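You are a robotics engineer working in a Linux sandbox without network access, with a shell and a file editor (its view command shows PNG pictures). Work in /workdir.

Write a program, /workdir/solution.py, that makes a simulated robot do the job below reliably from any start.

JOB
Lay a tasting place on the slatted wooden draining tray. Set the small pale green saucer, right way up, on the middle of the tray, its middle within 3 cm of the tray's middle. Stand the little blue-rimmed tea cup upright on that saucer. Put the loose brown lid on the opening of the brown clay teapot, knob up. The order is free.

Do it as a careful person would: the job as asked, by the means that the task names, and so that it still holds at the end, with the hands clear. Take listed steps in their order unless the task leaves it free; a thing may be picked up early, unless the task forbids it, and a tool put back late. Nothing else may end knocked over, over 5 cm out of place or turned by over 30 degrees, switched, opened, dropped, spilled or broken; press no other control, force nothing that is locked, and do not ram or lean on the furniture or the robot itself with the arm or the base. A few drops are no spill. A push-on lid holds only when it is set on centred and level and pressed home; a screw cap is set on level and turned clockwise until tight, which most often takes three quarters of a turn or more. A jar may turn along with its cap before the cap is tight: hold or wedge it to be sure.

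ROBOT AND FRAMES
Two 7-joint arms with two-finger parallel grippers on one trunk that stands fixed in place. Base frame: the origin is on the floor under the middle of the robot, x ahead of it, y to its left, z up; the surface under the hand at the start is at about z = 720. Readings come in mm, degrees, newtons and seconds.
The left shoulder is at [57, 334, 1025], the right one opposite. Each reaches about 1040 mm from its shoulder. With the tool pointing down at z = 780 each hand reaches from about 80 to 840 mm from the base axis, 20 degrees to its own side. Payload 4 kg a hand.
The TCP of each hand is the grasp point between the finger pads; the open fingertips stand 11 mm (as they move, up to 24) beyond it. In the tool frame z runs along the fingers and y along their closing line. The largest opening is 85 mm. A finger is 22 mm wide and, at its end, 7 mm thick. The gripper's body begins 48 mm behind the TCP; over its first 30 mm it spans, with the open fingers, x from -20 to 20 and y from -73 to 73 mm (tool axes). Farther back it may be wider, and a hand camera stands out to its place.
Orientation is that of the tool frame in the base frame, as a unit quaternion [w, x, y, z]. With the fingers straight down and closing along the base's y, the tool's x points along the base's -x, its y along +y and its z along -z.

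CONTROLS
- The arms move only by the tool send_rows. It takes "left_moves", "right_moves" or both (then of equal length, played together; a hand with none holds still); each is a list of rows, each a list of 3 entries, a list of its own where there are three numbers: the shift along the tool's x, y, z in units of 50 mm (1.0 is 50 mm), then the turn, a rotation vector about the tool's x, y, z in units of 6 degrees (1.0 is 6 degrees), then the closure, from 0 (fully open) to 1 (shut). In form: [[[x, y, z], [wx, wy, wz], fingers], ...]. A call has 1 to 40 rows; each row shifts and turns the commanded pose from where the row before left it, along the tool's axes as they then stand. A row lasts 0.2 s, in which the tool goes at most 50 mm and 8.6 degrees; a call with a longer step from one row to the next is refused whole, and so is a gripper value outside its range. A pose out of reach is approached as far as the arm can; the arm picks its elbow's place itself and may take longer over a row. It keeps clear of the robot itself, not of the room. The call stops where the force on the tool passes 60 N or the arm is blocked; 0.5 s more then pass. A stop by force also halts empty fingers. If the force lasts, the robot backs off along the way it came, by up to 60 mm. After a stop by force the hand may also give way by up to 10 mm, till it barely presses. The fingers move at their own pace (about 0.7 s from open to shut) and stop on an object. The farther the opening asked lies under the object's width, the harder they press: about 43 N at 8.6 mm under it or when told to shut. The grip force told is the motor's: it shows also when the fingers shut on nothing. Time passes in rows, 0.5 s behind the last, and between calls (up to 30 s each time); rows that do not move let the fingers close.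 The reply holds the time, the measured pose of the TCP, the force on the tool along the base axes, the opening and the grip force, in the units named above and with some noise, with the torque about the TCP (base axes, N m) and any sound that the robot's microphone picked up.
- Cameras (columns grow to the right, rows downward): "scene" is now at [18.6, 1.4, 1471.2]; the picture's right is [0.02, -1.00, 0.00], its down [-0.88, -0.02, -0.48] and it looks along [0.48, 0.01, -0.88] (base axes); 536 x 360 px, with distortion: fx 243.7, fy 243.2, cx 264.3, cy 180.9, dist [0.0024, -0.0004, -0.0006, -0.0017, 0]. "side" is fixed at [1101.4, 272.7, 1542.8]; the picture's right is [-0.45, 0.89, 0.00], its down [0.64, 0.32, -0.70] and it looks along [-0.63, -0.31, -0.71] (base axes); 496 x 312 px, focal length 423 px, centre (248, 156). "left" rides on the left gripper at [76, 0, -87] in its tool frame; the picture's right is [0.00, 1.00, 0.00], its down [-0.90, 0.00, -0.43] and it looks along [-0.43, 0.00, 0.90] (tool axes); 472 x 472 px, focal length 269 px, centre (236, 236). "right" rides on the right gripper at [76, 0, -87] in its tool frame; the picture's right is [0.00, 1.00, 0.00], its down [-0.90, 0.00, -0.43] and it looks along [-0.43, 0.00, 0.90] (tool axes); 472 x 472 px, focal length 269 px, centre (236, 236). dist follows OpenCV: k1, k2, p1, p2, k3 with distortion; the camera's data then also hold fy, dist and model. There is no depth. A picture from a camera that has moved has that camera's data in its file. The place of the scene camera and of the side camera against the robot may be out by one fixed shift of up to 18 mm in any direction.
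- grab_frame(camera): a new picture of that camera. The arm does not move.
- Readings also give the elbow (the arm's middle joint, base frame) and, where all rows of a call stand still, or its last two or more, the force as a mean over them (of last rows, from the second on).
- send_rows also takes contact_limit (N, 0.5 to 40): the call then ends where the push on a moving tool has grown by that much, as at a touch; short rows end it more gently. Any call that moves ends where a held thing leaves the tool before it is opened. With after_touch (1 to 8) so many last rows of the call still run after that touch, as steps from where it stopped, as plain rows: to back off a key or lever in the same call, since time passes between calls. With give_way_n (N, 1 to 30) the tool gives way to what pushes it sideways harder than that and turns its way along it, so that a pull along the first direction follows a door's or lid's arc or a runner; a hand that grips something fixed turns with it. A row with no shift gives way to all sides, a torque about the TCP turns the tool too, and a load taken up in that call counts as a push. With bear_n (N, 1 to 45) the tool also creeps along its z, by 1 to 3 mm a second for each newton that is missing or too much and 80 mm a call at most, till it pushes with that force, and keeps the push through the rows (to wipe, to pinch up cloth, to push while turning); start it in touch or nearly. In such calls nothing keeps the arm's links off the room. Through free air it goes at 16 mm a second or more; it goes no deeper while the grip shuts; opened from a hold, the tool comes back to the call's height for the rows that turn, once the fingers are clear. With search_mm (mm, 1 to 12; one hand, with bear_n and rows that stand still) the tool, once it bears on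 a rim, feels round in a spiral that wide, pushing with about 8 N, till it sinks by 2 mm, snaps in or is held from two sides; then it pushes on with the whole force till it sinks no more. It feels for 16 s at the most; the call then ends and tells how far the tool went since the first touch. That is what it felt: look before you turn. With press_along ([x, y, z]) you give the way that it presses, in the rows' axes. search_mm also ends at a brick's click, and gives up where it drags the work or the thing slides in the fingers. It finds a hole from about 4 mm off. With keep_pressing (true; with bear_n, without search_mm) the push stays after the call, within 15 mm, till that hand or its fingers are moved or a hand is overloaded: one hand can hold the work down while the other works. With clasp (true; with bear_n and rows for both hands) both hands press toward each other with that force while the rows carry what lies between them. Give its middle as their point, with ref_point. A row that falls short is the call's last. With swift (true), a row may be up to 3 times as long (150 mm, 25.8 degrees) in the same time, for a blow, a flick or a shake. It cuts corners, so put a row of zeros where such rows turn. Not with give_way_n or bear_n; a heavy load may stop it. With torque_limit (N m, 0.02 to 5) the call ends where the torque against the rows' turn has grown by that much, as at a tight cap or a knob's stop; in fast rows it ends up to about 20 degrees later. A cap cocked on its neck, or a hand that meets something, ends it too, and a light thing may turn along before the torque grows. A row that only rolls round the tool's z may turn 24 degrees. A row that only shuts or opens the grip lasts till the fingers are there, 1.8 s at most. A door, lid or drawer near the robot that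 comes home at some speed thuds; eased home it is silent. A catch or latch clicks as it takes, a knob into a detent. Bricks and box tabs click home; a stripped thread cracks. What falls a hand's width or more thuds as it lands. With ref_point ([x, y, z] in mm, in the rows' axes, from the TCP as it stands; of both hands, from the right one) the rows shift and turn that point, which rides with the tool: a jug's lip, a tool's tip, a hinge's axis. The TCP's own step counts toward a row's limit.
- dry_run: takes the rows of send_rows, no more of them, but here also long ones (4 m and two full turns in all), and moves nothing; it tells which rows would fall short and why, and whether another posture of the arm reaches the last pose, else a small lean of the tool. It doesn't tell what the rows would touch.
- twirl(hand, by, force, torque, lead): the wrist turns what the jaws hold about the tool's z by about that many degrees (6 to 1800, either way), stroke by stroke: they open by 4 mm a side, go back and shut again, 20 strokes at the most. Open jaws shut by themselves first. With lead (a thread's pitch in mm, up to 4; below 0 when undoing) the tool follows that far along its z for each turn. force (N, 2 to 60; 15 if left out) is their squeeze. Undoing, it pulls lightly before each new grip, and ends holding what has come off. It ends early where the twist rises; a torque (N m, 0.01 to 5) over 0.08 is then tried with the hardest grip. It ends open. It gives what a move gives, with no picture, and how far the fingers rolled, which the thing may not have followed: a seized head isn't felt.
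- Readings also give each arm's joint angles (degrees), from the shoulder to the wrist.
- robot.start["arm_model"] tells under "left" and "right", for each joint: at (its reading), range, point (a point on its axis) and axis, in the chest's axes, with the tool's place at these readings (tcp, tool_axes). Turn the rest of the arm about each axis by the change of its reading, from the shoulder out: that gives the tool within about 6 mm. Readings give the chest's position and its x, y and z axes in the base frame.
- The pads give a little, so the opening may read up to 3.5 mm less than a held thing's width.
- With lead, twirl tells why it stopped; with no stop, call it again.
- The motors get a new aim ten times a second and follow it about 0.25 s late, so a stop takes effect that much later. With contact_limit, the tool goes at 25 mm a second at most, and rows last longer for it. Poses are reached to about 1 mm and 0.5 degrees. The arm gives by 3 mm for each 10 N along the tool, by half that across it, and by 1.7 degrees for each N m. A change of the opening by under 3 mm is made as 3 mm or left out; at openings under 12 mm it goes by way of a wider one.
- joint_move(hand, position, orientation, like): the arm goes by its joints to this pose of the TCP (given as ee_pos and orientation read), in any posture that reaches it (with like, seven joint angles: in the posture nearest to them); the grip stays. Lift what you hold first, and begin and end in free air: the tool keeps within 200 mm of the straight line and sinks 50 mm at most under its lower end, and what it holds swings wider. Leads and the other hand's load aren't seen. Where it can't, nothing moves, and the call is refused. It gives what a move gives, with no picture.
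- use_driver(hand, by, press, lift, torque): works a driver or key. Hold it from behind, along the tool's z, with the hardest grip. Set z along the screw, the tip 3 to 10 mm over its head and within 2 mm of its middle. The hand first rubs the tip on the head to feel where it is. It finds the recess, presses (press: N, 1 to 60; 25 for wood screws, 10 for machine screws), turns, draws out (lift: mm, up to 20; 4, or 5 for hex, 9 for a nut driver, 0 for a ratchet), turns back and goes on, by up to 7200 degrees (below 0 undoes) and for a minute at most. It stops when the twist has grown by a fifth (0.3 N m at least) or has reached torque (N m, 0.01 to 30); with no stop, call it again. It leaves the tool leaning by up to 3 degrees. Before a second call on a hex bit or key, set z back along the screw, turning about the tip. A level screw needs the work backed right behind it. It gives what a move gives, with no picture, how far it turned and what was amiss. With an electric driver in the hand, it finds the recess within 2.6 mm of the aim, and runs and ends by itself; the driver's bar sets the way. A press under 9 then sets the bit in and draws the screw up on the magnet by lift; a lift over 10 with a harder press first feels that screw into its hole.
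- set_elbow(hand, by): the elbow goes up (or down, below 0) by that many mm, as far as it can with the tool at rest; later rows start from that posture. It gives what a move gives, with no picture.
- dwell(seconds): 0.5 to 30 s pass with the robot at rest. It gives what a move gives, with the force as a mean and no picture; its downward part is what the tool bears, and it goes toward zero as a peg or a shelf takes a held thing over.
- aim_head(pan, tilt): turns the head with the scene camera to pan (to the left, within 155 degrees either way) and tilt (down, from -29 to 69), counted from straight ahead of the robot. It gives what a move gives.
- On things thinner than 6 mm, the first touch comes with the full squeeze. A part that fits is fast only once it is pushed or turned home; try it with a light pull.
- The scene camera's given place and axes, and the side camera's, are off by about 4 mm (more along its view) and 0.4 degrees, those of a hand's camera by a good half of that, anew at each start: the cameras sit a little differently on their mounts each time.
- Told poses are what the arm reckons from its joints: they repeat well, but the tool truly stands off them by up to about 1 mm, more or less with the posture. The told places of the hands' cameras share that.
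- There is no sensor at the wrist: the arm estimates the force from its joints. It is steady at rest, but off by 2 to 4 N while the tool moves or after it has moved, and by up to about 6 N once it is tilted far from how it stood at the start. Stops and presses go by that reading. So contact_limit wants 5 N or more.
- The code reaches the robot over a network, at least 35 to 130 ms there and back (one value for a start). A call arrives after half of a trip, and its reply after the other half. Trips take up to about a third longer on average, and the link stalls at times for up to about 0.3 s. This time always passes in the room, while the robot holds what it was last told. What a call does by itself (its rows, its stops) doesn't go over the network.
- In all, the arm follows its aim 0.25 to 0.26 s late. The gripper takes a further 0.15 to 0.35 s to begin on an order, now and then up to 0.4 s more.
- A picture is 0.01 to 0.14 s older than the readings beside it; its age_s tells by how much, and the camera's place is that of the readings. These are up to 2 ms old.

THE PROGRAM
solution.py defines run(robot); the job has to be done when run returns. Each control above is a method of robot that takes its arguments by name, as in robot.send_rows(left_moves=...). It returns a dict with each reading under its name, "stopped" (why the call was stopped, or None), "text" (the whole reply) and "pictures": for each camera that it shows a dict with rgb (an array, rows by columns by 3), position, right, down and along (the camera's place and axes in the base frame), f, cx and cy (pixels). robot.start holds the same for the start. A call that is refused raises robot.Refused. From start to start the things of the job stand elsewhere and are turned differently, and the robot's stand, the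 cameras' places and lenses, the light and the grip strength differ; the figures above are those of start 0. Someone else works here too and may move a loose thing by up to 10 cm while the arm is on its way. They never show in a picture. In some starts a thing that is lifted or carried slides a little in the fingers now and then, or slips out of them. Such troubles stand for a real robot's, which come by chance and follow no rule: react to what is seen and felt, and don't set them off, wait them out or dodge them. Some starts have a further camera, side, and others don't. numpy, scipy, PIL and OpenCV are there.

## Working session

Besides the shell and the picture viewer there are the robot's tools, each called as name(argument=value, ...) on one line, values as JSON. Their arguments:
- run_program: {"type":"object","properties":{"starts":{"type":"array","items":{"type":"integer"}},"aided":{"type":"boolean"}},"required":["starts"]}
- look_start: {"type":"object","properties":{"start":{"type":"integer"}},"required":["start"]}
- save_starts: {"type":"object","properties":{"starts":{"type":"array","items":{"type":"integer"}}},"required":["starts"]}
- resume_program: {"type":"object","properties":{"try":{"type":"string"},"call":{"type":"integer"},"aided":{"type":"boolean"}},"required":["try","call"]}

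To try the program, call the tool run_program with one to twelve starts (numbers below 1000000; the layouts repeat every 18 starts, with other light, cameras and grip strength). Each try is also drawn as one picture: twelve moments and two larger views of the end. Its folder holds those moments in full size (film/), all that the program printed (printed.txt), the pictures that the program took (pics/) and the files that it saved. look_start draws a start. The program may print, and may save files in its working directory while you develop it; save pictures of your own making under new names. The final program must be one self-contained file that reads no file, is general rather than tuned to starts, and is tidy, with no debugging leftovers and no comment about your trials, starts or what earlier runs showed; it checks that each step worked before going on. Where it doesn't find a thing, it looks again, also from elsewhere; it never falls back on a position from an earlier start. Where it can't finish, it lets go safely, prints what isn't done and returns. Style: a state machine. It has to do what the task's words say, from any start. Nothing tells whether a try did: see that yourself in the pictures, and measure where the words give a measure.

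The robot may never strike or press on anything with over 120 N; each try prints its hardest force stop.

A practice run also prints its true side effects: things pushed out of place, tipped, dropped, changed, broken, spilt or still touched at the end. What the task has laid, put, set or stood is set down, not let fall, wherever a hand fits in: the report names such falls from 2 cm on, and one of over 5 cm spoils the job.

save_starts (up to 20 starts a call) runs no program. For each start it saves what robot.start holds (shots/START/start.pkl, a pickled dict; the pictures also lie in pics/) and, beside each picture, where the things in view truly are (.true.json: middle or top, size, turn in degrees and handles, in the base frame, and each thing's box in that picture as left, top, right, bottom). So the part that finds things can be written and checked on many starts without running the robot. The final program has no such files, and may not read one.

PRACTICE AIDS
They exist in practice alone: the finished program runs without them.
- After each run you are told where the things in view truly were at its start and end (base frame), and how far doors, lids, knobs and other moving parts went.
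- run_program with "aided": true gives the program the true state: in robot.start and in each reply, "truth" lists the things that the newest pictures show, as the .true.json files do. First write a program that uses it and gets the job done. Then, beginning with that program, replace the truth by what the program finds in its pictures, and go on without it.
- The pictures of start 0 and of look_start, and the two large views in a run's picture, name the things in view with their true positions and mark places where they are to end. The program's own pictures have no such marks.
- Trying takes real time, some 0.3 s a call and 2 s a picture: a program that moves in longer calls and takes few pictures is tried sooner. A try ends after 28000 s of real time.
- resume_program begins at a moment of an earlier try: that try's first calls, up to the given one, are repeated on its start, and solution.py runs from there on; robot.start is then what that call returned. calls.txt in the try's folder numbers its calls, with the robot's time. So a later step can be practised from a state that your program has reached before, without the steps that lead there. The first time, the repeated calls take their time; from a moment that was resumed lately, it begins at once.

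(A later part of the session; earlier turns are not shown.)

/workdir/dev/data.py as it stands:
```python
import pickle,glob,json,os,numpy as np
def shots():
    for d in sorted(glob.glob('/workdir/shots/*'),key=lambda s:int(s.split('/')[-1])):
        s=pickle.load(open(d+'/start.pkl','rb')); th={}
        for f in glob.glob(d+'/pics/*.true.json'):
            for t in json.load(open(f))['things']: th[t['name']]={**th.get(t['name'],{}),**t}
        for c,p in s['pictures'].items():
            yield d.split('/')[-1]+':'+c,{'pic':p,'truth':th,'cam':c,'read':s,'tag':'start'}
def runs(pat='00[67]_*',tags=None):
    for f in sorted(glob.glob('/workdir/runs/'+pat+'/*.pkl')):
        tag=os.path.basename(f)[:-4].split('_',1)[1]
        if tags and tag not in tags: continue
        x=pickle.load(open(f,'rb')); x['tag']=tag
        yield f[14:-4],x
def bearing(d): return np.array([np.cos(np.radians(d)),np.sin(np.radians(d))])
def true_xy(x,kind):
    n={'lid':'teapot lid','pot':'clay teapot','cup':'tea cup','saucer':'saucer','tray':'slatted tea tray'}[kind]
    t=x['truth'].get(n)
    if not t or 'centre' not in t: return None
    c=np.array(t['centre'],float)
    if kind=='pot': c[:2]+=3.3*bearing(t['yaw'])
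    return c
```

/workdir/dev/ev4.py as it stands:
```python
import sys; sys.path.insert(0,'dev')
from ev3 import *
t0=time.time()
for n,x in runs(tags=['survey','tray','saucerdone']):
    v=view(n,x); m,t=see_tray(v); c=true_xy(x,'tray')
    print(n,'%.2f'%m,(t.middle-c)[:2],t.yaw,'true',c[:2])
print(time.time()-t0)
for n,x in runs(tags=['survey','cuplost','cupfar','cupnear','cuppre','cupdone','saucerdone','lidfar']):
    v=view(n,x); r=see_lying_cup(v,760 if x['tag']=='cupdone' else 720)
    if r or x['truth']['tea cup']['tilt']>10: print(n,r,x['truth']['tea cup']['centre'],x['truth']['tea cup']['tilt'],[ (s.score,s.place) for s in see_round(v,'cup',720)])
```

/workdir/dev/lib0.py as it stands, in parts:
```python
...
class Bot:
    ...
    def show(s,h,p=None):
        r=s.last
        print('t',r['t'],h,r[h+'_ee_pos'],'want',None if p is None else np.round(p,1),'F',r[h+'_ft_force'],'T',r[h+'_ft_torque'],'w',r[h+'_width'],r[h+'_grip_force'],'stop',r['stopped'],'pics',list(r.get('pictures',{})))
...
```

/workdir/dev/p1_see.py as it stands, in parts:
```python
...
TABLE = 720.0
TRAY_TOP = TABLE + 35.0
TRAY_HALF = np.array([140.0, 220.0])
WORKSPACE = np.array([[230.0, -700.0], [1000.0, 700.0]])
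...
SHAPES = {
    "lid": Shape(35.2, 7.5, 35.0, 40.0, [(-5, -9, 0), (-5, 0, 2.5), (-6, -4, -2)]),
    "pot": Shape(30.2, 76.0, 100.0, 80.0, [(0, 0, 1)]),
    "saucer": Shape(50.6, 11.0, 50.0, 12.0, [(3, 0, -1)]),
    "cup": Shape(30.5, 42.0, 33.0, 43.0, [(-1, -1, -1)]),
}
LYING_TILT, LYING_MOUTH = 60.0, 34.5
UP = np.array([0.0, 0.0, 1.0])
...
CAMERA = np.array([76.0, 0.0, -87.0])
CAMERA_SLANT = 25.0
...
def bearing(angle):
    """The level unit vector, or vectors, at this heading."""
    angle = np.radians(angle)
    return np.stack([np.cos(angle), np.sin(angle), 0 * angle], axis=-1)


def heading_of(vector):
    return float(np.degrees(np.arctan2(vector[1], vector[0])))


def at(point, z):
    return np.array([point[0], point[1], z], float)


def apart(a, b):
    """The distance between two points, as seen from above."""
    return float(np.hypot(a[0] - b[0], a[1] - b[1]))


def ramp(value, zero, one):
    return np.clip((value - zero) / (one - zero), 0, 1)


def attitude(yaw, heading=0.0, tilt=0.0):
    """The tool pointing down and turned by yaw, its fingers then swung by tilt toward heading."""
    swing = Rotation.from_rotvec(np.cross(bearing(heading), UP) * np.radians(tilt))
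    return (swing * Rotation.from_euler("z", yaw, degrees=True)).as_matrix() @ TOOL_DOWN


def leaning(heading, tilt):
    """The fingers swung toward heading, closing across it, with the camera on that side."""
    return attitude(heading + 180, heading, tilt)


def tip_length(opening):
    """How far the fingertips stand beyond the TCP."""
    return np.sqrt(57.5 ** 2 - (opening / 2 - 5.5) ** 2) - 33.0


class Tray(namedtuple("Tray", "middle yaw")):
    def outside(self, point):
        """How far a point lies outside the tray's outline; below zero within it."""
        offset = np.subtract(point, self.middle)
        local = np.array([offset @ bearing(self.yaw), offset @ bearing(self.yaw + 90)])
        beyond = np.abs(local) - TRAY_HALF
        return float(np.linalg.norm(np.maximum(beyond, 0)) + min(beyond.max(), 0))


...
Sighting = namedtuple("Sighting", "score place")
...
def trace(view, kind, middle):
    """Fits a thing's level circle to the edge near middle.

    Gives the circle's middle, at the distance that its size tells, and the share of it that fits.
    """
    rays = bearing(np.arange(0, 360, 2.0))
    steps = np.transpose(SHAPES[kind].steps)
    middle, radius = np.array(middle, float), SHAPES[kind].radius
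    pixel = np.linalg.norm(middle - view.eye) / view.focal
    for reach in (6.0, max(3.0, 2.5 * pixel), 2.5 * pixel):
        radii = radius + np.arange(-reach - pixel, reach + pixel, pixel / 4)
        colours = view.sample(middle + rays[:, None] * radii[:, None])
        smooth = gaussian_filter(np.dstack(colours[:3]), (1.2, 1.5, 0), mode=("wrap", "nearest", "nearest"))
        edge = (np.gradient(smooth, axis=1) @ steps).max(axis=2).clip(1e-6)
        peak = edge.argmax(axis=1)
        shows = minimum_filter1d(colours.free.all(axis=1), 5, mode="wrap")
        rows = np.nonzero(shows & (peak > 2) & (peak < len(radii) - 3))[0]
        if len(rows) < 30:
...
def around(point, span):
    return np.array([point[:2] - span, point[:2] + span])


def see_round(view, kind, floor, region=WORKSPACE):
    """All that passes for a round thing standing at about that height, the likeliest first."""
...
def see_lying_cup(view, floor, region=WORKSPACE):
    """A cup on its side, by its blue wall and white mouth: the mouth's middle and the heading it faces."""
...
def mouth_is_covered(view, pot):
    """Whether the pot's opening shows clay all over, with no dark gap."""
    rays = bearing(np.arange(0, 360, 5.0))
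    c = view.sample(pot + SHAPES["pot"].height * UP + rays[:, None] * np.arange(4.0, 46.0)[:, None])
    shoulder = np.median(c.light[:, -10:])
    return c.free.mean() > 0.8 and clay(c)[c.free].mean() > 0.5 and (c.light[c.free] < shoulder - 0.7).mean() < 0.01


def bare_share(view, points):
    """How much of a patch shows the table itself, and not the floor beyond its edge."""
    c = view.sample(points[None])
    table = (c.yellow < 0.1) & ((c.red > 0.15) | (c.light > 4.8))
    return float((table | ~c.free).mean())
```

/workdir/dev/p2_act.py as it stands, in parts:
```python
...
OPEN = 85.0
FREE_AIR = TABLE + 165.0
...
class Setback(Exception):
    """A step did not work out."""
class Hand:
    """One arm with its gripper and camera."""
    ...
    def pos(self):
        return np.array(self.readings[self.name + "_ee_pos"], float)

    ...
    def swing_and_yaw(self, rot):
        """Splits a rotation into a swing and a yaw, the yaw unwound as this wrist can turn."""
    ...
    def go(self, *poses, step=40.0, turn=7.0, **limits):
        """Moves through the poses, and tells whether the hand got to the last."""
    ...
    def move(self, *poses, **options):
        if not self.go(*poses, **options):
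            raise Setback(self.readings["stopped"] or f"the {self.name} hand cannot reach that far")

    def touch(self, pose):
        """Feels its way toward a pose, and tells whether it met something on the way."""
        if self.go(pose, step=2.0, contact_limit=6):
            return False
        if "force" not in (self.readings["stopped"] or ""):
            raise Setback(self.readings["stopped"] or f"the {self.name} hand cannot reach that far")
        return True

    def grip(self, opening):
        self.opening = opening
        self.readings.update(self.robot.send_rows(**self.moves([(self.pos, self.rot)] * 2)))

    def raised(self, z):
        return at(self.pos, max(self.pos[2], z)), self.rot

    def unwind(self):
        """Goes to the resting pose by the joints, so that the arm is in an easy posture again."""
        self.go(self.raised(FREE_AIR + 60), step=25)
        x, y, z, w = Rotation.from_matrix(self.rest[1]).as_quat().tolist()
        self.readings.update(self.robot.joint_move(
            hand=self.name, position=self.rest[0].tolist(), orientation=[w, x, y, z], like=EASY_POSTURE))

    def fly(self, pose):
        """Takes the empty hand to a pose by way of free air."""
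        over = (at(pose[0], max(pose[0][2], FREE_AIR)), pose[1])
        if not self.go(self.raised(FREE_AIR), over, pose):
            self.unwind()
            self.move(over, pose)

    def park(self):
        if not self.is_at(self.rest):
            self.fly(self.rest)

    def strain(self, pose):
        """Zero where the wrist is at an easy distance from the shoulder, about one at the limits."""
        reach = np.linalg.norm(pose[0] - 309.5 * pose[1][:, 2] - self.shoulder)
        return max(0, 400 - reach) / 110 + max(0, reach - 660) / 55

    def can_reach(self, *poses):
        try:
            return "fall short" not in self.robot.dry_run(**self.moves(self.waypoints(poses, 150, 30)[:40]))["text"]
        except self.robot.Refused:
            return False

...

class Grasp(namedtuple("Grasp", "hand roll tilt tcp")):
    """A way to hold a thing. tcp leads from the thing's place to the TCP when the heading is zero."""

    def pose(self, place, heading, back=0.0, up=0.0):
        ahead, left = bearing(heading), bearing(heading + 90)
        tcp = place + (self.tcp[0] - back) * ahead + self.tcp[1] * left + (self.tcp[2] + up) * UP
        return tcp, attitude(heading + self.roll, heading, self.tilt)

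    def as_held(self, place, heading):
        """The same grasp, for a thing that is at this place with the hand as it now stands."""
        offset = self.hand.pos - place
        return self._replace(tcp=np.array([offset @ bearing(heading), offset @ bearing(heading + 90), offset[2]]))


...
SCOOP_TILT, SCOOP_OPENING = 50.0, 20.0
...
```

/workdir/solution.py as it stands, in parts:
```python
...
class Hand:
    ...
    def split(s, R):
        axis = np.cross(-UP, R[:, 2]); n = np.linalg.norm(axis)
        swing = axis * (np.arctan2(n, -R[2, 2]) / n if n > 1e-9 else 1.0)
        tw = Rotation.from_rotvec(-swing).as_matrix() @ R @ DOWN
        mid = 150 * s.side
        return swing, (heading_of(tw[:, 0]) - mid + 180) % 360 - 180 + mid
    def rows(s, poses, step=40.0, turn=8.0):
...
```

```bash
cd /workdir; python3 - <<'E'
s=open('dev/p2_act.py').read()
s=s[:s.index('class Grasp(')]
s+='''SCOOP_TILT, SCOOP_OPENING, SCOOP_RADIUS = 50.0, 20.0, 40.0
LID_SEAT, CUP_SEAT = 69.0, 4.5


class Grasp(namedtuple("Grasp", "hand roll tilt tcp")):
    """A way to hold a thing. tcp leads from the thing's place to the TCP: ahead, left and up."""

    def pose(self, place, heading, back=0.0, up=0.0):
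        tcp = place + (self.tcp + [-back, 0, up]) @ axes_of(heading)
        return tcp, attitude(heading + self.roll, heading, self.tilt)

    def heading(self, rot):
        return self.hand.swing_and_yaw(rot)[1] - self.roll

    def held_place(self):
        """Where the held thing is, with the hand as it now stands."""
        return self.hand.pos - self.tcp @ axes_of(self.heading(self.hand.rot))

    def holding(self, place):
        """The same grasp, for a thing that is at this place with the hand as it now stands."""
        return self._replace(tcp=axes_of(self.heading(self.hand.rot)) @ (self.hand.pos - place))


def lid_grasps(hand):
    """By the knob, with the fingertips just clear of the dome. Each grasp comes with its cost."""
    for tilt in (0, 12, 24):
        past_knob = (9 - 11 * np.sin(np.radians(tilt))) / np.cos(np.radians(tilt))
        yield tilt / 30, Grasp(hand, 180, tilt, 35 * UP - (tip_length(18) - past_knob) * leaning(0, tilt)[:, 2])


def saucer_grasps(hand):
    """By the rim, as the saucer is wider than the gripper opens: one finger over it and one under it."""
    for roll in (-90, 90):
        rot = attitude(roll, 0, SCOOP_TILT)
        lower_tip = np.array([0, -np.sign(rot[2, 1]) * (SCOOP_OPENING / 2 + 7), tip_length(SCOOP_OPENING)])
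        yield 0.1 * (roll * hand.side < 0), Grasp(hand, roll, SCOOP_TILT, -SCOOP_RADIUS * bearing(0) - rot @ lower_tip)


def cup_grasps(hand):
    """Across the rim."""
    for tilt in (25, 15, 35):
        yield abs(tilt - 25) / 50, Grasp(hand, 180, tilt, 40 * UP)


# opening: of the fingers as they come. widths: what they read when they hold the thing.
# sag: how far the held thing hangs down.
Handling = namedtuple("Handling", "grasps opening widths sag")
HANDLING = {
    "lid": Handling(lid_grasps, 45.0, (14, 25), 0.0),
    "saucer": Handling(saucer_grasps, SCOOP_OPENING, (2.5, 15), 45.0),
    "cup": Handling(cup_grasps, OPEN, (50, 72), 0.0),
}


def gripper_balls(opening):
    """Balls (x, y, z, radius) in the tool frame that cover the gripper and its camera."""
    finger = ((opening / 2 + 3, tip_length(opening) - 10, 12), (opening / 2 + 10, -20, 16), (50, -60, 25))
    fingers = [(0, side * y, z, radius) for side in (-1, 1) for y, z, radius in finger]
    return np.array([*fingers, (0, 0, -110, 50), (0, 0, -190, 55), (*CAMERA, 35)])


# ---------------------------------------------------------------- the job

class State(Enum):
    SURVEY = auto()
    DECIDE = auto()
    PICK_LID = auto()
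    SEAT_LID = auto()
    PICK_SAUCER = auto()
    LAY_SAUCER = auto()
    PICK_CUP = auto()
    RIGHT_CUP = auto()
    STAND_CUP = auto()
    RECOVER = auto()
    REVIEW = auto()
    FINISH = auto()
    END = auto()


Step = namedtuple("Step", "first_state aim")
STEPS = {
    "lid": Step(State.PICK_LID, "the lid on the teapot"),
    "saucer": Step(State.PICK_SAUCER, "the saucer on the middle of the tray"),
    "cup": Step(State.PICK_CUP, "the cup on the saucer"),
}
AFTER_SETBACK = {State.RECOVER: State.DECIDE, State.REVIEW: State.FINISH, State.FINISH: State.END}
MOST_TRIES = 8
SAUCER_SLACK, CUP_SLACK, LID_SLACK = 22.0, 9.0, 2.8
LOOK_BACK = 67.0

# Over where the camera stands to look over the table, in two rounds.
STATIONS = [[(600, -100), (400, -250), (400, 250)],
            [(620, 300), (460, 470), (360, 30), (460, -470), (660, -300)]]

Load = namedtuple("Load", "kind grasp origin heading goal_heading")


class Job:
    """The state machine: each state is a method that does its part and returns the next state."""

    def __init__(self, robot):
        self.robot = robot
        readings = dict(robot.start)
        self.left, self.right = Hand(robot, readings, "left"), Hand(robot, readings, "right")
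        self.hand = self.right
        self.tray = None
        self.where = {}
        self.cup_home = None
        self.cup_mouth = None
        self.load = None
        self.lid_as_gripped = None
        self.scoop_headings = []
        self.done = set()
        self.tries = Counter()

    def run(self):
        state = State.SURVEY
        while state is not State.END:
            try:
                state = getattr(self, state.name.lower())()
            except (Setback, self.robot.Refused) as setback:
                print(f"{state.name}: {setback}")
                state = AFTER_SETBACK.get(state, State.RECOVER)
        for kind, step in STEPS.items():
            if kind not in self.done:
                print(f"Not done: {step.aim}.")

    # ---- looking

    def use(self, hand):
        """Makes room for this hand to work."""
        (self.left if hand is self.right else self.right).park()
        self.hand = hand
        return hand

    def look_down(self, spot, z):
        """A view from height z, as straight above the spot as an arm reaches."""
        options = []
        for hand in (self.left, self.right):
            for heading in range(-60, 61, 30):
                for back in (0, 60, 120):
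                    rot = leaning(heading, CAMERA_SLANT)
                    pose = (at(spot, z) - back * bearing(heading) - rot @ CAMERA, rot)
                    cost = (hand.strain(pose) + abs(heading) / 60 + back / 60
                            - spot[1] * hand.side / 1000 - 0.3 * (hand is self.hand))
                    options.append((cost, hand, pose))
        _, hand, pose = min(options, key=lambda option: option[0])
        self.use(hand).opening = OPEN
        hand.fly(pose)
        return hand.view()

    def floor_at(self, point):
        return TRAY_TOP if self.tray and self.tray.outside(point) < 0 else TABLE

    def spot(self, kind, views, region=WORKSPACE, ruled_out=()):
        """Notes where a thing stands if one of the views shows it; what is in easy reach comes first."""
        ruled_out = [(other, 40) for other in ruled_out]
        if kind == "lid" and "pot" in self.where:
            ruled_out.append((self.where["pot"], 75))
        best, mouth = Sighting(0.0, None), None
        for view in views:
            for floor in (TABLE, TRAY_TOP):
                for score, place in see_round(view, kind, floor, region):
                    if (score > 0.4 and floor == self.floor_at(place)
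                            and all(apart(place, other) > radius for other, radius in ruled_out)):
                        sighting = Sighting(score * ramp(place[0], 1200, 650), at(place, floor))
                        best = max(best, sighting, key=lambda s: s.score)
                lying = kind == "cup" and see_lying_cup(view, floor, region)
                if lying and floor == self.floor_at(lying[0]):
                    mouth = lying
        if kind == "cup":
            self.cup_mouth = mouth if best.score < 0.45 else None
            if self.cup_mouth:
                best = Sighting(1.0, at(mouth[0], self.floor_at(mouth[0])))
        if best.score:
            self.where[kind] = best.place
        return best.score > 0

    def spot_tray(self, views):
        score, tray = max(map(see_tray, views), key=lambda fit: fit[0])
        self.tray = tray if score > 0.55 else None

    def search(self, kinds, ruled_out=()):
        """Looks over the table, from more and more stations, till the tray and these things have shown."""
        for stations in STATIONS:
            views = [self.look_down(station, TABLE + 430) for station in stations]
            if not self.tray:
                self.spot_tray(views)
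            kinds = [kind for kind in kinds if not self.spot(kind, views, ruled_out=ruled_out)]
            if self.tray and not kinds:
                return

    def locate(self, kind):
        """Finds a thing from above, where it was last seen or else by a search; gives that view."""
        ruled_out = []
        for _ in range(4):
            if kind not in self.where:
                self.search([kind], ruled_out)
            if kind not in self.where:
                break
            last = self.where.pop(kind)
            view = self.look_down(last, last[2] + 300)
            if not self.spot(kind, [view], around(last, 220)):
                ruled_out.append(last)
            elif apart(self.where[kind], last) < 40:
                return view
        raise Setback(f"the {kind} is not to be seen")

    def locate_tray(self):
        """Finds the tray with all of it in view; gives that view."""
        for _ in range(3):
            if not self.tray:
                self.search([])
            if not self.tray:
                break
            last = self.tray.middle
            view = self.look_down(last - [125, 0, 0], TRAY_TOP + 390)
            self.spot_tray([view])
            if self.tray and apart(self.tray.middle, last) < 40:
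                return view
        raise Setback("the tray is not to be seen")

    def measure(self, view, kind, expected, within):
        """The place of a thing that should show near the expected one."""
        for score, place in see_round(view, kind, expected[2], around(expected, within + 10)):
            if score > 0.2 and apart(place, expected) < within:
                return place
        raise Setback(f"the {kind} is not where it was")

    def lid_is_on(self):
        pot = self.where["pot"]
        return mouth_is_covered(self.look_down(pot, pot[2] + 310), pot)

    def saucer_is_on(self):
        view = self.locate_tray()
        return (self.spot("saucer", [view], around(self.tray.middle, 120))
                and apart(self.where["saucer"], self.tray.middle) < SAUCER_SLACK)

    def cup_is_on(self):
        last = self.where["saucer"]
        view = self.look_down(last, last[2] + 280)
        return (all([self.spot(kind, [view], around(last, 120)) for kind in ("saucer", "cup")])
                and not self.cup_mouth and apart(self.where["cup"], self.where["saucer"]) < CUP_SLACK)

    def verify(self, kind):
        """Looks whether a step of the job holds, and keeps count of it."""
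        self.done.discard(kind)
        if getattr(self, kind + "_is_on")():
            self.done.add(kind)
        return kind in self.done

    # ---- planning

    def crowding(self, pose, opening, ignored):
        """Zero where the gripper has room at this pose, over one where it would touch something."""
        gaps = [np.inf]
        for *offset, radius in gripper_balls(opening):
            ball = pose[0] + pose[1] @ offset
            things = [(apart(ball, place) - SHAPES[kind].spread, place[2] + SHAPES[kind].top)
                      for kind, place in self.where.items() if kind not in ignored]
            if self.tray and self.floor_at(pose[0]) == TABLE:
                things.append((self.tray.outside(ball), TRAY_TOP))
            gaps += [np.hypot(max(aside, 0), max(ball[2] - top, 0)) - radius for aside, top in things]
        return max(0, 30 - min(gaps)) / 20

    def headings(self, kind, grasp, place, ignored):
        """The headings at which the hand might hold the thing at this place, each with its cost."""
        hand = grasp.hand
        direct = heading_of(place - hand.shoulder)
        for turn in range(-120, 121, 15):
            low, high = grasp.pose(place, direct + turn), grasp.pose(place, direct + turn, 30, 70)
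            cost = max(hand.strain(low), hand.strain(high)) + self.crowding(low, HANDLING[kind].opening, ignored)
            yield cost + abs(turn) / 150, direct + turn

    def choose_load(self, kind, goal, ignored=(), drawback=lambda heading: 0.0):
        """The easiest hand, grasp and headings with which the thing can be taken to its goal."""
        place, options = self.where[kind], []
        for hand in (self.left, self.right):
            for grasp_cost, grasp in HANDLING[kind].grasps(hand):
                goal_cost, goal_heading = min(self.headings(kind, grasp, goal, [kind, *ignored]))
                for cost, heading in self.headings(kind, grasp, place, [kind, *ignored]):
                    cost += grasp_cost + goal_cost + drawback(heading) + 0.1 * (hand is not self.hand)
                    options.append((cost, Load(kind, grasp, place, heading, goal_heading)))
        for _, load in sorted(options, key=lambda option: option[0])[:30]:
            pose = load.grasp.pose
            if self.use(load.grasp.hand).can_reach(
                    pose(place, load.heading, 50, 130), pose(place, load.heading), pose(place, load.heading, 0, 100),
                    pose(goal, load.goal_heading, 50, 50), pose(goal, load.goal_heading, 0, 50),
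                    pose(goal, load.goal_heading)):
                return load
        raise Setback(f"no hand can take the {kind} to its goal")

    # ---- handling

    def holds(self, kind):
        least, most = HANDLING[kind].widths
        return self.hand.opening == 0 and least < self.hand.width < most

    def check_hold(self, kind):
        if not self.holds(kind):
            raise Setback(f"the {kind} is not in the fingers")

    def take_from_above(self, load):
        """Looks from a step away, brings the fingers round the thing, looks again and grips it."""
        kind, grasp, heading, hand = load.kind, load.grasp, load.heading, self.hand
        hand.opening = OPEN
        hand.fly(grasp.pose(load.origin, heading, LOOK_BACK, 65))
        place = at(self.measure(hand.view(), kind, load.origin, 25), load.origin[2])
        hand.opening = HANDLING[kind].opening
        hand.move(grasp.pose(place, heading, up=55), step=15)
        hand.move(grasp.pose(place, heading), step=5, contact_limit=10)
        seen = self.measure(hand.view(), kind, place, 7)
        hand.grip(0)
        self.check_hold(kind)
        self.load = load._replace(grasp=grasp.holding(place), origin=place)
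        return seen

    def carry(self, end, heading):
        """Lifts the load and takes it to a place in the air, low over all that is in the way."""
        kind, grasp, hand = self.load.kind, self.load.grasp, self.hand
        start, last = grasp.held_place(), grasp.pose(end, heading)
        headings = [grasp.heading(hand.rot), grasp.heading(last[1])]
        poses = []
        for share in np.linspace(0, 1, 2 + int(apart(start, end) / 25)):
            point = start + share * (end - start)
            tops = [place[2] + SHAPES[other].top for other, place in self.where.items()
                    if other != kind and apart(point, place) < SHAPES[other].spread + 80]
            z = max([TRAY_TOP, *tops]) + 18 + HANDLING[kind].sag
            poses.append(grasp.pose(at(point, z), np.interp(share, [0, 1], headings)))
        try:
            hand.move(poses[0], step=10)
            hand.move(*poses[1:-1], last, step=30, turn=6)
        finally:
            self.where[kind] = at(grasp.held_place(), self.floor_at(grasp.held_place()))
        self.check_hold(kind)

    def bring_near(self, goal, height):
        """Holds the load just short of the thing that it is to go on, and finds that thing past it."""
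        heading = self.load.goal_heading
        for _ in range(3):
            last = self.where[goal]
            self.carry(last + height * UP - LOOK_BACK * bearing(heading), heading)
            view = self.hand.view()
            if not self.spot(goal, [view], around(last, 160)):
                break
            if apart(self.where[goal], last) < 8:
                return view
        raise Setback(f"the {goal} is not where it was")

    def lower(self, place, heading, hover):
        """Lowers the load till it touches, and tells how far above the place that was."""
        grasp, hand = self.load.grasp, self.hand
        hand.move(grasp.pose(place, heading, up=hover), step=10)
        touched = hand.touch(grasp.pose(place, heading, up=-10))
        self.check_hold(self.load.kind)
        if not touched:
            raise Setback(f"nothing is under the {self.load.kind}")
        return grasp.held_place()[2] - place[2]

    def let_go(self):
        """Opens the fingers on a load that stands on something, and draws them clear."""
        (kind, grasp, *_), hand, self.load = self.load, self.hand, None
        self.where[kind] = place = grasp.held_place()
        heading = grasp.heading(hand.rot)
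        hand.grip(HANDLING[kind].opening)
        if kind == "saucer":
            place = at(place, self.floor_at(place))
            hand.move(grasp.pose(place, heading, 5, 2), grasp.pose(place, heading, 35, 2), step=6)
        hand.move(hand.raised(hand.pos[2] + 60), step=15)

    def deepen_grip(self):
        """Stands the pinched saucer on its far rim, and slides the fingers farther down over it."""
        grasp, heading, hand = self.load.grasp, self.load.heading, self.hand
        far_rim = np.array([0, 18 * np.sign(hand.rot[2, 1]), 115.5])
        foot = at(hand.pos + hand.rot @ far_rim, grasp.held_place()[2])

        def standing(tilt, up, deeper=0.0):
            rot = attitude(heading + grasp.roll, heading, tilt)
            return foot + up * UP - rot @ (far_rim - [0, 0, deeper]), rot

        rising = [standing(50, -5), standing(40, -3), standing(30, -1), standing(15, 0), standing(0, 1)]
        if not hand.can_reach(*rising):
            return
        hand.move(*rising, step=8, turn=3)
        self.check_hold("saucer")
        hand.touch(standing(0, -8))
        up = hand.pos[2] - standing(0, 0)[0][2]
        hand.grip(16)
        hand.go(standing(0, up, 18), step=4, contact_limit=10)
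        hand.grip(0)
        self.check_hold("saucer")
        hand.move(standing(0, up + 10, 18), standing(25, up + 12, 18), standing(50, up + 15, 18), step=10, turn=5)

    # ---- the states

    def survey(self):
        for hand in (self.left, self.right):
            hand.unwind()
        self.search(["pot", "lid", "saucer", "cup"])
        self.cup_home = self.where.get("cup")
        return State.DECIDE

    def decide(self):
        for kind, step in STEPS.items():
            if kind in self.done or self.tries[kind] >= MOST_TRIES or (kind == "cup" and "saucer" not in self.done):
                continue
            self.tries[kind] += 1
            return step.first_state
        return State.REVIEW

    def pick_lid(self):
        if "pot" not in self.where or self.tries["lid"] > 1:
            self.locate("pot")
        self.locate("lid")
        seen = self.take_from_above(self.choose_load("lid", self.where["pot"] + LID_SEAT * UP, ["pot"]))
        self.lid_as_gripped = self.load.grasp.holding(seen)
        return State.SEAT_LID

    def seat_lid(self):
        heading = self.load.goal_heading
        for nudges in ([0 * UP], [0 * UP, *2.6 * bearing(np.arange(0, 360, 60.0))]):
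            view = self.bring_near("pot", LID_SEAT + 38)
            self.remeasure_lid(view)
            seat = self.where["pot"] + LID_SEAT * UP
            self.hand.move(self.load.grasp.pose(seat, heading, up=30), step=15)
            for nudge in nudges:
                gap = self.lower(seat + nudge, heading, 12)
                if gap < LID_SLACK:
                    self.let_go()
                    self.verify("lid")
                    return State.DECIDE
                self.hand.move(self.hand.raised(self.hand.pos[2] + 6))
        raise Setback("the lid does not sink into the opening")

    def remeasure_lid(self, view):
        """Takes in how the fingers have centred the lid, and how far it has slid down in them."""
        rise = SHAPES["lid"].height * UP
        middle, share = trace(view, "lid", self.lid_as_gripped.held_place() + rise)
        if share < 0.25:
            raise Setback("the lid hangs askew")
        seen = self.load.grasp.holding(middle - rise)
        slide = seen.tcp[2] - self.lid_as_gripped.tcp[2]
        ahead, _, height = self.load.grasp.tcp
        self.load = self.load._replace(grasp=seen._replace(tcp=np.array([ahead, seen.tcp[1], height + slide])))
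        self.lid_as_gripped = seen

    def pick_saucer(self):
        if self.verify("saucer"):
            return State.DECIDE
        view = self.locate("saucer")
        place = self.where["saucer"]

        def drawback(heading):
            track = place - np.arange(55.0, 85.0, 3.0)[:, None] * bearing(heading)
            off_table = 1 - bare_share(view, track) if place[2] == TABLE else 0
            return 2 * off_table + 0.3 * sum(bearing(heading) @ bearing(old) > 0.93 for old in self.scoop_headings)

        load = self.choose_load("saucer", self.tray.middle, drawback=drawback)
        self.scoop_headings.append(load.heading)
        hand = self.hand

        def pose(back, up):
            return load.grasp.pose(place, load.heading, back, up)

        hand.opening = SCOOP_OPENING
        hand.fly(pose(35, 70))
        hand.move(pose(25, 18), step=20)
        touched = hand.touch(pose(25, -7))
        level = hand.pos[2] - pose(0, 0)[0][2]
        if not touched or level > 3:
            raise Setback("the fingertip does not meet the table beside the saucer")
        hand.move(pose(25, level + 1))
        self.measure(hand.view(), "saucer", place, 18)
        hand.go(pose(2, level + 1), step=3, contact_limit=15)
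        hand.grip(0)
        self.check_hold("saucer")
        self.load = load
        self.deepen_grip()
        return State.LAY_SAUCER

    def lay_saucer(self):
        goal, heading = self.tray.middle, self.load.goal_heading
        self.carry(goal + 60 * UP, heading)
        self.hand.touch(self.load.grasp.pose(goal, heading, up=2))
        self.let_go()
        self.verify("saucer")
        return State.DECIDE

    def pick_cup(self):
        self.locate("cup")
        if self.cup_mouth:
            return State.RIGHT_CUP
        self.take_from_above(self.choose_load("cup", self.where["saucer"] + CUP_SEAT * UP, ["saucer"]))
        return State.STAND_CUP

    def right_cup(self):
        """Grips a cup that has fallen on its side across its rim, and turns it up about that grip."""
        mouth, heading = self.cup_mouth
        place, options = self.where["cup"], []
        for hand in (self.left, self.right):
            for roll, tilts in ((180, (45, 35)), (0, (25, 15))):
                for tilt in tilts:
                    grasp = Grasp(hand, roll, tilt, 40 * UP)
                    lying = (mouth - 2 * bearing(heading), attitude(heading + roll, heading, tilt - LYING_TILT))
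                    poses = [lying, grasp.pose(place, heading, up=18)]
                    cost = sum(hand.strain(pose) + self.crowding(pose, OPEN, ["cup", "saucer"]) for pose in poses)
                    options.append((cost + 0.1 * (hand is not self.hand), grasp, *poses))
        for _, grasp, lying, upright in sorted(options, key=lambda option: option[0]):
            hand, above = self.use(grasp.hand), (lying[0] + 55 * UP, lying[1])
            if hand.can_reach((at(mouth, FREE_AIR), lying[1]), lying, upright):
                break
        else:
            raise Setback("no hand can stand the cup up")
        hand.opening = OPEN
        hand.fly(above)
        hand.move(lying, step=5, contact_limit=10)
        hand.grip(0)
        self.check_hold("cup")
        self.load = Load("cup", grasp, place, heading, heading)
        hand.move((upright[0], lying[1]), upright, step=10, turn=5)
        self.lower(place, heading, 12)
        self.let_go()
        return State.PICK_CUP

    def stand_cup(self):
        laid, heading = self.where["saucer"], self.load.goal_heading
        self.done.discard("saucer")
        view = self.bring_near("saucer", CUP_SEAT + 30)
        if apart(self.where["saucer"], laid) > 15:
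            raise Setback("the saucer has been moved")
        self.done.add("saucer")
        held = self.load.grasp.held_place()
        self.load = self.load._replace(grasp=self.load.grasp.holding(at(self.measure(view, "cup", held, 12), held[2])))
        seat = self.where["saucer"] + CUP_SEAT * UP
        self.hand.move(self.load.grasp.pose(seat, heading, up=25), step=15)
        if self.lower(seat, heading, 12) > 9:
            raise Setback("the cup meets something above the saucer")
        self.let_go()
        self.verify("cup")
        return State.DECIDE

    def recover(self):
        """Puts back what the hand still holds, and takes the hand up out of the way."""
        hand, load = self.hand, self.load
        if load and self.holds(load.kind):
            try:
                self.carry(load.origin + (30 + HANDLING[load.kind].sag) * UP, load.heading)
            except Setback as setback:
                print(f"{State.RECOVER.name}: {setback}")
        if load and self.holds(load.kind):
            place = load.grasp.held_place()
            hand.touch(load.grasp.pose(at(place, self.floor_at(place)), load.grasp.heading(hand.rot), up=-6))
            self.let_go()
        self.load = None
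        if hand.opening == 0:
            hand.grip(min(OPEN, hand.width + 20))
        hand.go((hand.pos - 40 * hand.rot[:, 2], hand.rot), step=10)
        return State.DECIDE

    def review(self):
        lapsed = [kind for kind in STEPS if kind in self.done and not self.verify(kind)]
        return State.DECIDE if lapsed else State.FINISH

    def finish(self):
        for hand in (self.left, self.right):
            hand.park()
        return State.END


def run(robot):
    Job(robot).run()
'''
open('dev/p2_act.py','w').write(s)
s=open('dev/p1_see.py').read()
s=s.replace('''def heading_of(vector):''','''def axes_of(heading):
    """The unit vectors ahead, to the left and up, as rows."""
    return np.array([bearing(heading), bearing(heading + 90), UP])


def heading_of(vector):''')
s=s.replace('''        offset = np.subtract(point, self.middle)
        local = np.array([offset @ bearing(self.yaw), offset @ bearing(self.yaw + 90)])
        beyond = np.abs(local) - TRAY_HALF
''','''        beyond = np.abs(axes_of(self.yaw)[:2] @ (point - self.middle)) - TRAY_HALF
''')
s=s.replace("for reach in (6.0, max(3.0, 2.5 * pixel), 2.5 * pixel):","for reach in (7.0, max(3.5, 2.5 * pixel), 2.5 * pixel):")
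open('dev/p1_see.py','w').write(s)
E
cat > dev/p3_dev.py <<'E'


# ======== DEV ONLY
import pickle, builtins, traceback, time
np.set_printoptions(precision=1, suppress=True, linewidth=200)
LOG = open('log.txt', 'w')
def log(*a): builtins.print(*a, file=LOG, flush=True)
def print(*a): builtins.print(*a); log('PRINT', *a)
TRUTH = {}; CUR = {'state': 'init', 'n': 0, 'calls': 0}
NAMES = {'lid': 'teapot lid', 'pot': 'clay teapot', 'cup': 'tea cup', 'saucer': 'saucer'}
def tr(k):
    t = TRUTH.get(NAMES[k]); return t and (t['centre'], t['tilt'])
class Spy:
    def __init__(s, r): s.r = r; s.start = r.start; s.Refused = r.Refused; s.last = r.start; s.note(r.start)
    def note(s, rep):
        for t in rep.get('truth') or []: TRUTH[t['name']] = t
    def __getattr__(s, name):
        def call(**k):
            rep = getattr(s.r, name)(**k); CUR['calls'] += 1; s.note(rep)
            if name == 'grab_frame':
                CUR['n'] += 1; cam = k['camera']; f = '%02d_%s.pkl' % (CUR['n'], CUR['state'])
                seen = [t['name'] for t in rep.get('truth') or []]
                pickle.dump({'pic': rep['pictures'][cam], 'truth': dict(TRUTH), 'seen': seen, 'cam': cam, 'read': {a: v for a, v in s.last.items() if a not in ('pictures', 'truth', 'arm_model')}}, open(f, 'wb'))
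                log('  PIC', CUR['calls'], f, cam, [(a, tr(a)) for a in NAMES if NAMES[a] in seen])
            elif name == 'dry_run':
                if 'fall short' in rep['text']: log('  dry', rep['text'][:200])
            else:
                s.last = rep; h = k.get('hand') or ('left' if 'left_moves' in k else 'right')
                extra = [l for l in rep['text'].split('\n') if 'out of reach' in l or 'sound' in l or 'heard' in l]
                log('  %d %s %s t%.0f' % (CUR['calls'], name[:4], h, rep['t']), rep[h + '_ee_pos'], 'F', rep[h + '_ft_force'], 'w', rep[h + '_width'], 'n', len(k.get(h + '_moves', [])), (rep['stopped'] or '')[:100], *extra)
            return rep
        return call
def wrap(name, show):
    f = getattr(Job, name)
    def g(self, *a, **k):
        r = f(self, *a, **k); show(self, a, r); return r
    setattr(Job, name, g)
def wrap_state(name):
    f = getattr(Job, name)
    def g(self):
        CUR['state'] = name; log('STATE', name, 'call', CUR['calls']); return f(self)
    setattr(Job, name, g)
for _s in State:
    if _s is not State.END: wrap_state(_s.name.lower())
wrap('spot', lambda s, a, r: log('  SPOT', a[0], r, s.where.get(a[0]), tr(a[0]), s.cup_mouth if a[0] == 'cup' else ''))
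wrap('spot_tray', lambda s, a, r: log('  TRAY', s.tray, TRUTH.get('slatted tea tray', {}).get('centre')))
wrap('measure', lambda s, a, r: log('  MEAS', a[1], r, 'exp', a[2], tr(a[1])))
wrap('choose_load', lambda s, a, r: log('  LOAD', r.kind, r.grasp.hand.name, 'roll', r.grasp.roll, 'tilt', r.grasp.tilt, 'hd %.0f %.0f' % (r.heading, r.goal_heading)))
wrap('lower', lambda s, a, r: log('  GAP', s.load.kind, '%.1f' % r, 'xyerr', (s.load.grasp.held_place() - a[0])[:2]))
wrap('remeasure_lid', lambda s, a, r: log('  INHAND', s.load.grasp.tcp, s.lid_as_gripped.tcp))
wrap('verify', lambda s, a, r: log('  VERIFY', a[0], r))
def run(robot):
    t0 = time.process_time()
    try: Job(Spy(robot)).run()
    except Exception:
        log(traceback.format_exc()); raise
    log('CPU', time.process_time() - t0)
E
cat > dev/build.sh <<'E'
#!/bin/bash
cd /workdir
if [ "$1" = final ]; then cat dev/p1_see.py dev/p2_act.py > solution.py; else cat dev/p1_see.py dev/p2_act.py dev/p3_dev.py $1 > solution.py; fi
python3 -c "import ast;ast.parse(open('solution.py').read())"; wc -l solution.py
E
chmod +x dev/build.sh; dev/build.sh; python3 dev/ev3.py | sed -n '/^saucer/,$p'; sed -i "s/^for n,x in runs(tags=\['survey','tray','saucerdone'\]):/for n,x in []:/" dev/ev4.py; python3 dev/ev4.py
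```

```text
1085 solution.py
saucer 128 true pct [0.56, 0.7, 0.84, 0.93]
   low 0.56 007_start7/23_saucernear vis 0.89
   low 0.60 007_start7/02_survey vis 1.00
   low 0.64 007_start5/18_saucernear vis 0.89
   low 0.69 007_start6/14_saucernear vis 0.89
   low 0.69 007_start2/15_tray vis 1.00
   low 0.70 007_start3/35_cupover vis 1.00
   low 0.70 007_start2/27_cupover vis 1.00
   false 0.71 007_start3/01_survey [924.6 246.4 724.4] true [ 449. -335.  726.]
   false 0.65 106:left [796.4 265.3 739.2] true [ 480. -278.  726.]
   false 0.63 16:left [943.5 383.2 720.1] true [ 480. -278.  726.]
   false 0.60 109:left [859.2 430.4 729.1] true [ 414. -250.  726.]
   false 0.58 115:left [828.9 219.7 741.4] true [ 447. -379.  726.]
   false 0.54 8:left [815.8 267.2 743.1] true [ 450. -294.  726.]
   false 0.52 0:left [855.7 267.6 736. ] true [ 523. -409.  726.]
      cupdone 13 mean [ 0.1  0.6 -0.1] sd [2.  1.9 2.6] min score 0.83
      cupover 13 mean [ 0.4  0.6 -0.2] sd [1.8 1.8 2.8] min score 0.70
      saucerdone 12 mean [-0.4  0.9  0.4] sd [1.9 1.4 2.8] min score 0.76
      saucerfar 19 mean [-0.7 -0.   1. ] sd [2.1 1.3 2. ] min score 0.75
      saucernear 19 mean [-1.5 -1.6  2.8] sd [2.5 1.4 1.4] min score 0.56
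      start 38 mean [-0.4  0.3  2.5] sd [2.6 2.  3.3] min score 0.71
      survey 13 mean [-0.7  0.9  3.8] sd [1.9 1.7 2.4] min score 0.60
      tray 6 mean [1.5 3.4 4.1] sd [2.  2.8 3.3] min score 0.51
cup 153 true pct [0.0, 0.0, 0.89, 0.97]
   low 0.00 007_start11/14_saucernear vis 1.00
   low 0.00 007_start12/14_saucernear vis 1.00
   low 0.00 007_start5/14_saucernear vis 1.00
   low 0.00 007_start5/18_saucernear vis 1.00
   low 0.00 007_start6/14_saucernear vis 1.00
   low 0.00 007_start7/17_saucernear vis 0.75
   low 0.00 007_start7/23_saucernear vis 0.78
   false 0.34 007_start1/01_survey [ 424.7 -117.3  686.5] true [419. -85. 741.]
   false 0.32 12:right [375.8  -3.1 749. ] true [375.  17. 741.]
   false 0.27 007_start6/29_cupover [730.  -83.1 789.7] true [725. -83. 812.]
   false 0.18 1:left [420.7 -67.3 733.9] true [419. -85. 741.]
   false 0.14 007_start6/27_cuppre [541.6 -49.8 738. ] true [515. -69. 744.]
   false 0.09 007_start6/26_cupnear [539.  -48.  708.4] true [515. -69. 744.]
   false 0.09 007_start2/08_lidnear [521.1  98.2 739.7] true [496.  95. 741.]
      cupdone 12 mean [ 0.1  0.2 -0.3] sd [2.1 1.7 2.7] min score 0.99
      cupfar 13 mean [ 0.  -0.1  0.4] sd [1.6 2.  2.8] min score 0.99
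      cupnear 13 mean [ 0.1 -0.4 -0.4] sd [1.6 2.  2.6] min score 0.98
      cuppre 13 mean [-0.2 -0.4 -0.6] sd [1.6 1.9 2.5] min score 0.97
      lidfar 11 mean [1.6 1.3 2.9] sd [2.6 4.1 5.9] min score 0.42
      saucerdone 8 mean [ 2.9 -0.1  8.2] sd [2.2 2.5 2.5] min score 0.74
      start 48 mean [-0.2 -0.7  0.3] sd [2.7 2.4 4.4] min score 0.48
      survey 18 mean [-1.1  2.4  4.6] sd [1.8 4.1 4.2] min score 0.59
      tray 11 mean [1.9 0.  6.9] sd [2.4 2.4 2.3] min score 0.23
1.430511474609375e-06
007_start6/24_cuplost (array([527.6, -58.2, 754.5]), 40.748900160586494) [515.0, -69.0, 744.0] 61 []
007_start6/25_cupfar (array([527.5, -57.9, 754.5]), 38.67312233436518) [515.0, -69.0, 744.0] 61 [(0.07053656026593874, array([537.8, -48.3, 759.3]))]
007_start6/26_cupnear (array([527.2, -58.2, 754.5]), 39.29269154114145) [515.0, -69.0, 744.0] 61 [(0.10364516841040718, array([539.2, -48.1, 708.6]))]
007_start6/27_cuppre (array([525.8, -58.7, 754.5]), 46.01462574251115) [515.0, -69.0, 744.0] 61 [(0.10407039301299041, array([541.7, -49.9, 738.2]))]
007_start6/32_cupdone None [789.0, -55.0, 791.0] 61 [(0.06343197822570801, array([806.5, -30.4, 717.7]))]
```

run_program(starts=[1,3], aided=true)

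```text
start 1: the program ran to its end; ended at 220 s after 117 calls; force stops 0; side effects: none; picture: runs/011_start1/film.png
truly, at the start (base frame, mm): saucer middle [414.0, -250.0, 726.0], turned -51.0 degrees; slatted tea tray top top [639.0, -50.0, 755.0], turned -90.0 degrees; tea cup middle [419.0, -85.0, 741.0], turned 68.0 degrees; teapot lid middle [417.0, 54.0, 740.0], turned 4.0 degrees; clay teapot middle [427.0, 332.0, 760.0], turned 90.0 degrees; slatted tea tray middle [639.0, -50.0, 737.0], turned -90.0 degrees; leaf dish middle [719.0, 320.0, 738.0], turned -90.0 degrees
truly, at the end (base frame, mm): saucer middle [634.0, -54.0, 761.0], turned -140.0 degrees; slatted tea tray top top [639.0, -50.0, 755.0], turned -90.0 degrees; tea cup middle [636.0, -55.0, 788.0], turned 80.0 degrees; teapot lid middle [429.0, 335.0, 809.0], turned 43.0 degrees; clay teapot middle [427.0, 332.0, 760.0], turned 90.0 degrees; tea cloth middle [562.0, -571.0, 723.0], its own corners [[414.0, -450.0, 723.0], [438.0, -709.0, 724.0], [700.0, -689.0, 724.0], [676.0, -430.0, 726.0]], 100% lying open
PICK_SAUCER: the saucer is not where it was
PICK_SAUCER: the saucer is not where it was

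start 3: the program ran to its end; ended at 194 s after 103 calls; force stops 0; side effects: none; picture: runs/011_start3/film.png
truly, at the start (base frame, mm): saucer middle [449.0, -335.0, 726.0], turned 99.0 degrees; slatted tea tray top top [700.0, -231.0, 755.0], turned -90.0 degrees; tea cup middle [471.0, -452.0, 741.0], turned 96.0 degrees; teapot lid middle [471.0, -75.0, 740.0], turned 10.0 degrees; clay teapot middle [495.0, 321.0, 760.0], turned -94.0 degrees; leaf dish middle [780.0, 139.0, 738.0], turned -90.0 degrees; slatted tea tray middle [700.0, -231.0, 737.0], turned -90.0 degrees; tea cloth middle [562.0, -671.0, 723.0], its own corners [[414.0, -550.0, 723.0], [438.0, -809.0, 724.0], [700.0, -788.0, 724.0], [676.0, -530.0, 726.0]], 100% lying open
truly, at the end (base frame, mm): saucer middle [712.0, -240.0, 761.0], turned 134.0 degrees; slatted tea tray top top [700.0, -231.0, 755.0], turned -90.0 degrees; tea cup middle [714.0, -240.0, 788.0], turned 41.0 degrees; teapot lid middle [496.0, 318.0, 809.0], turned 44.0 degrees; clay teapot middle [495.0, 321.0, 760.0], turned -94.0 degrees; tea cloth middle [562.0, -671.0, 723.0], its own corners [[414.0, -550.0, 723.0], [438.0, -809.0, 724.0], [700.0, -788.0, 724.0], [676.0, -530.0, 726.0]], 100% lying open
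LAY_SAUCER: stopped in row 7 (left hand): the held thing left the tool; the commanded pose is now the measured one
```

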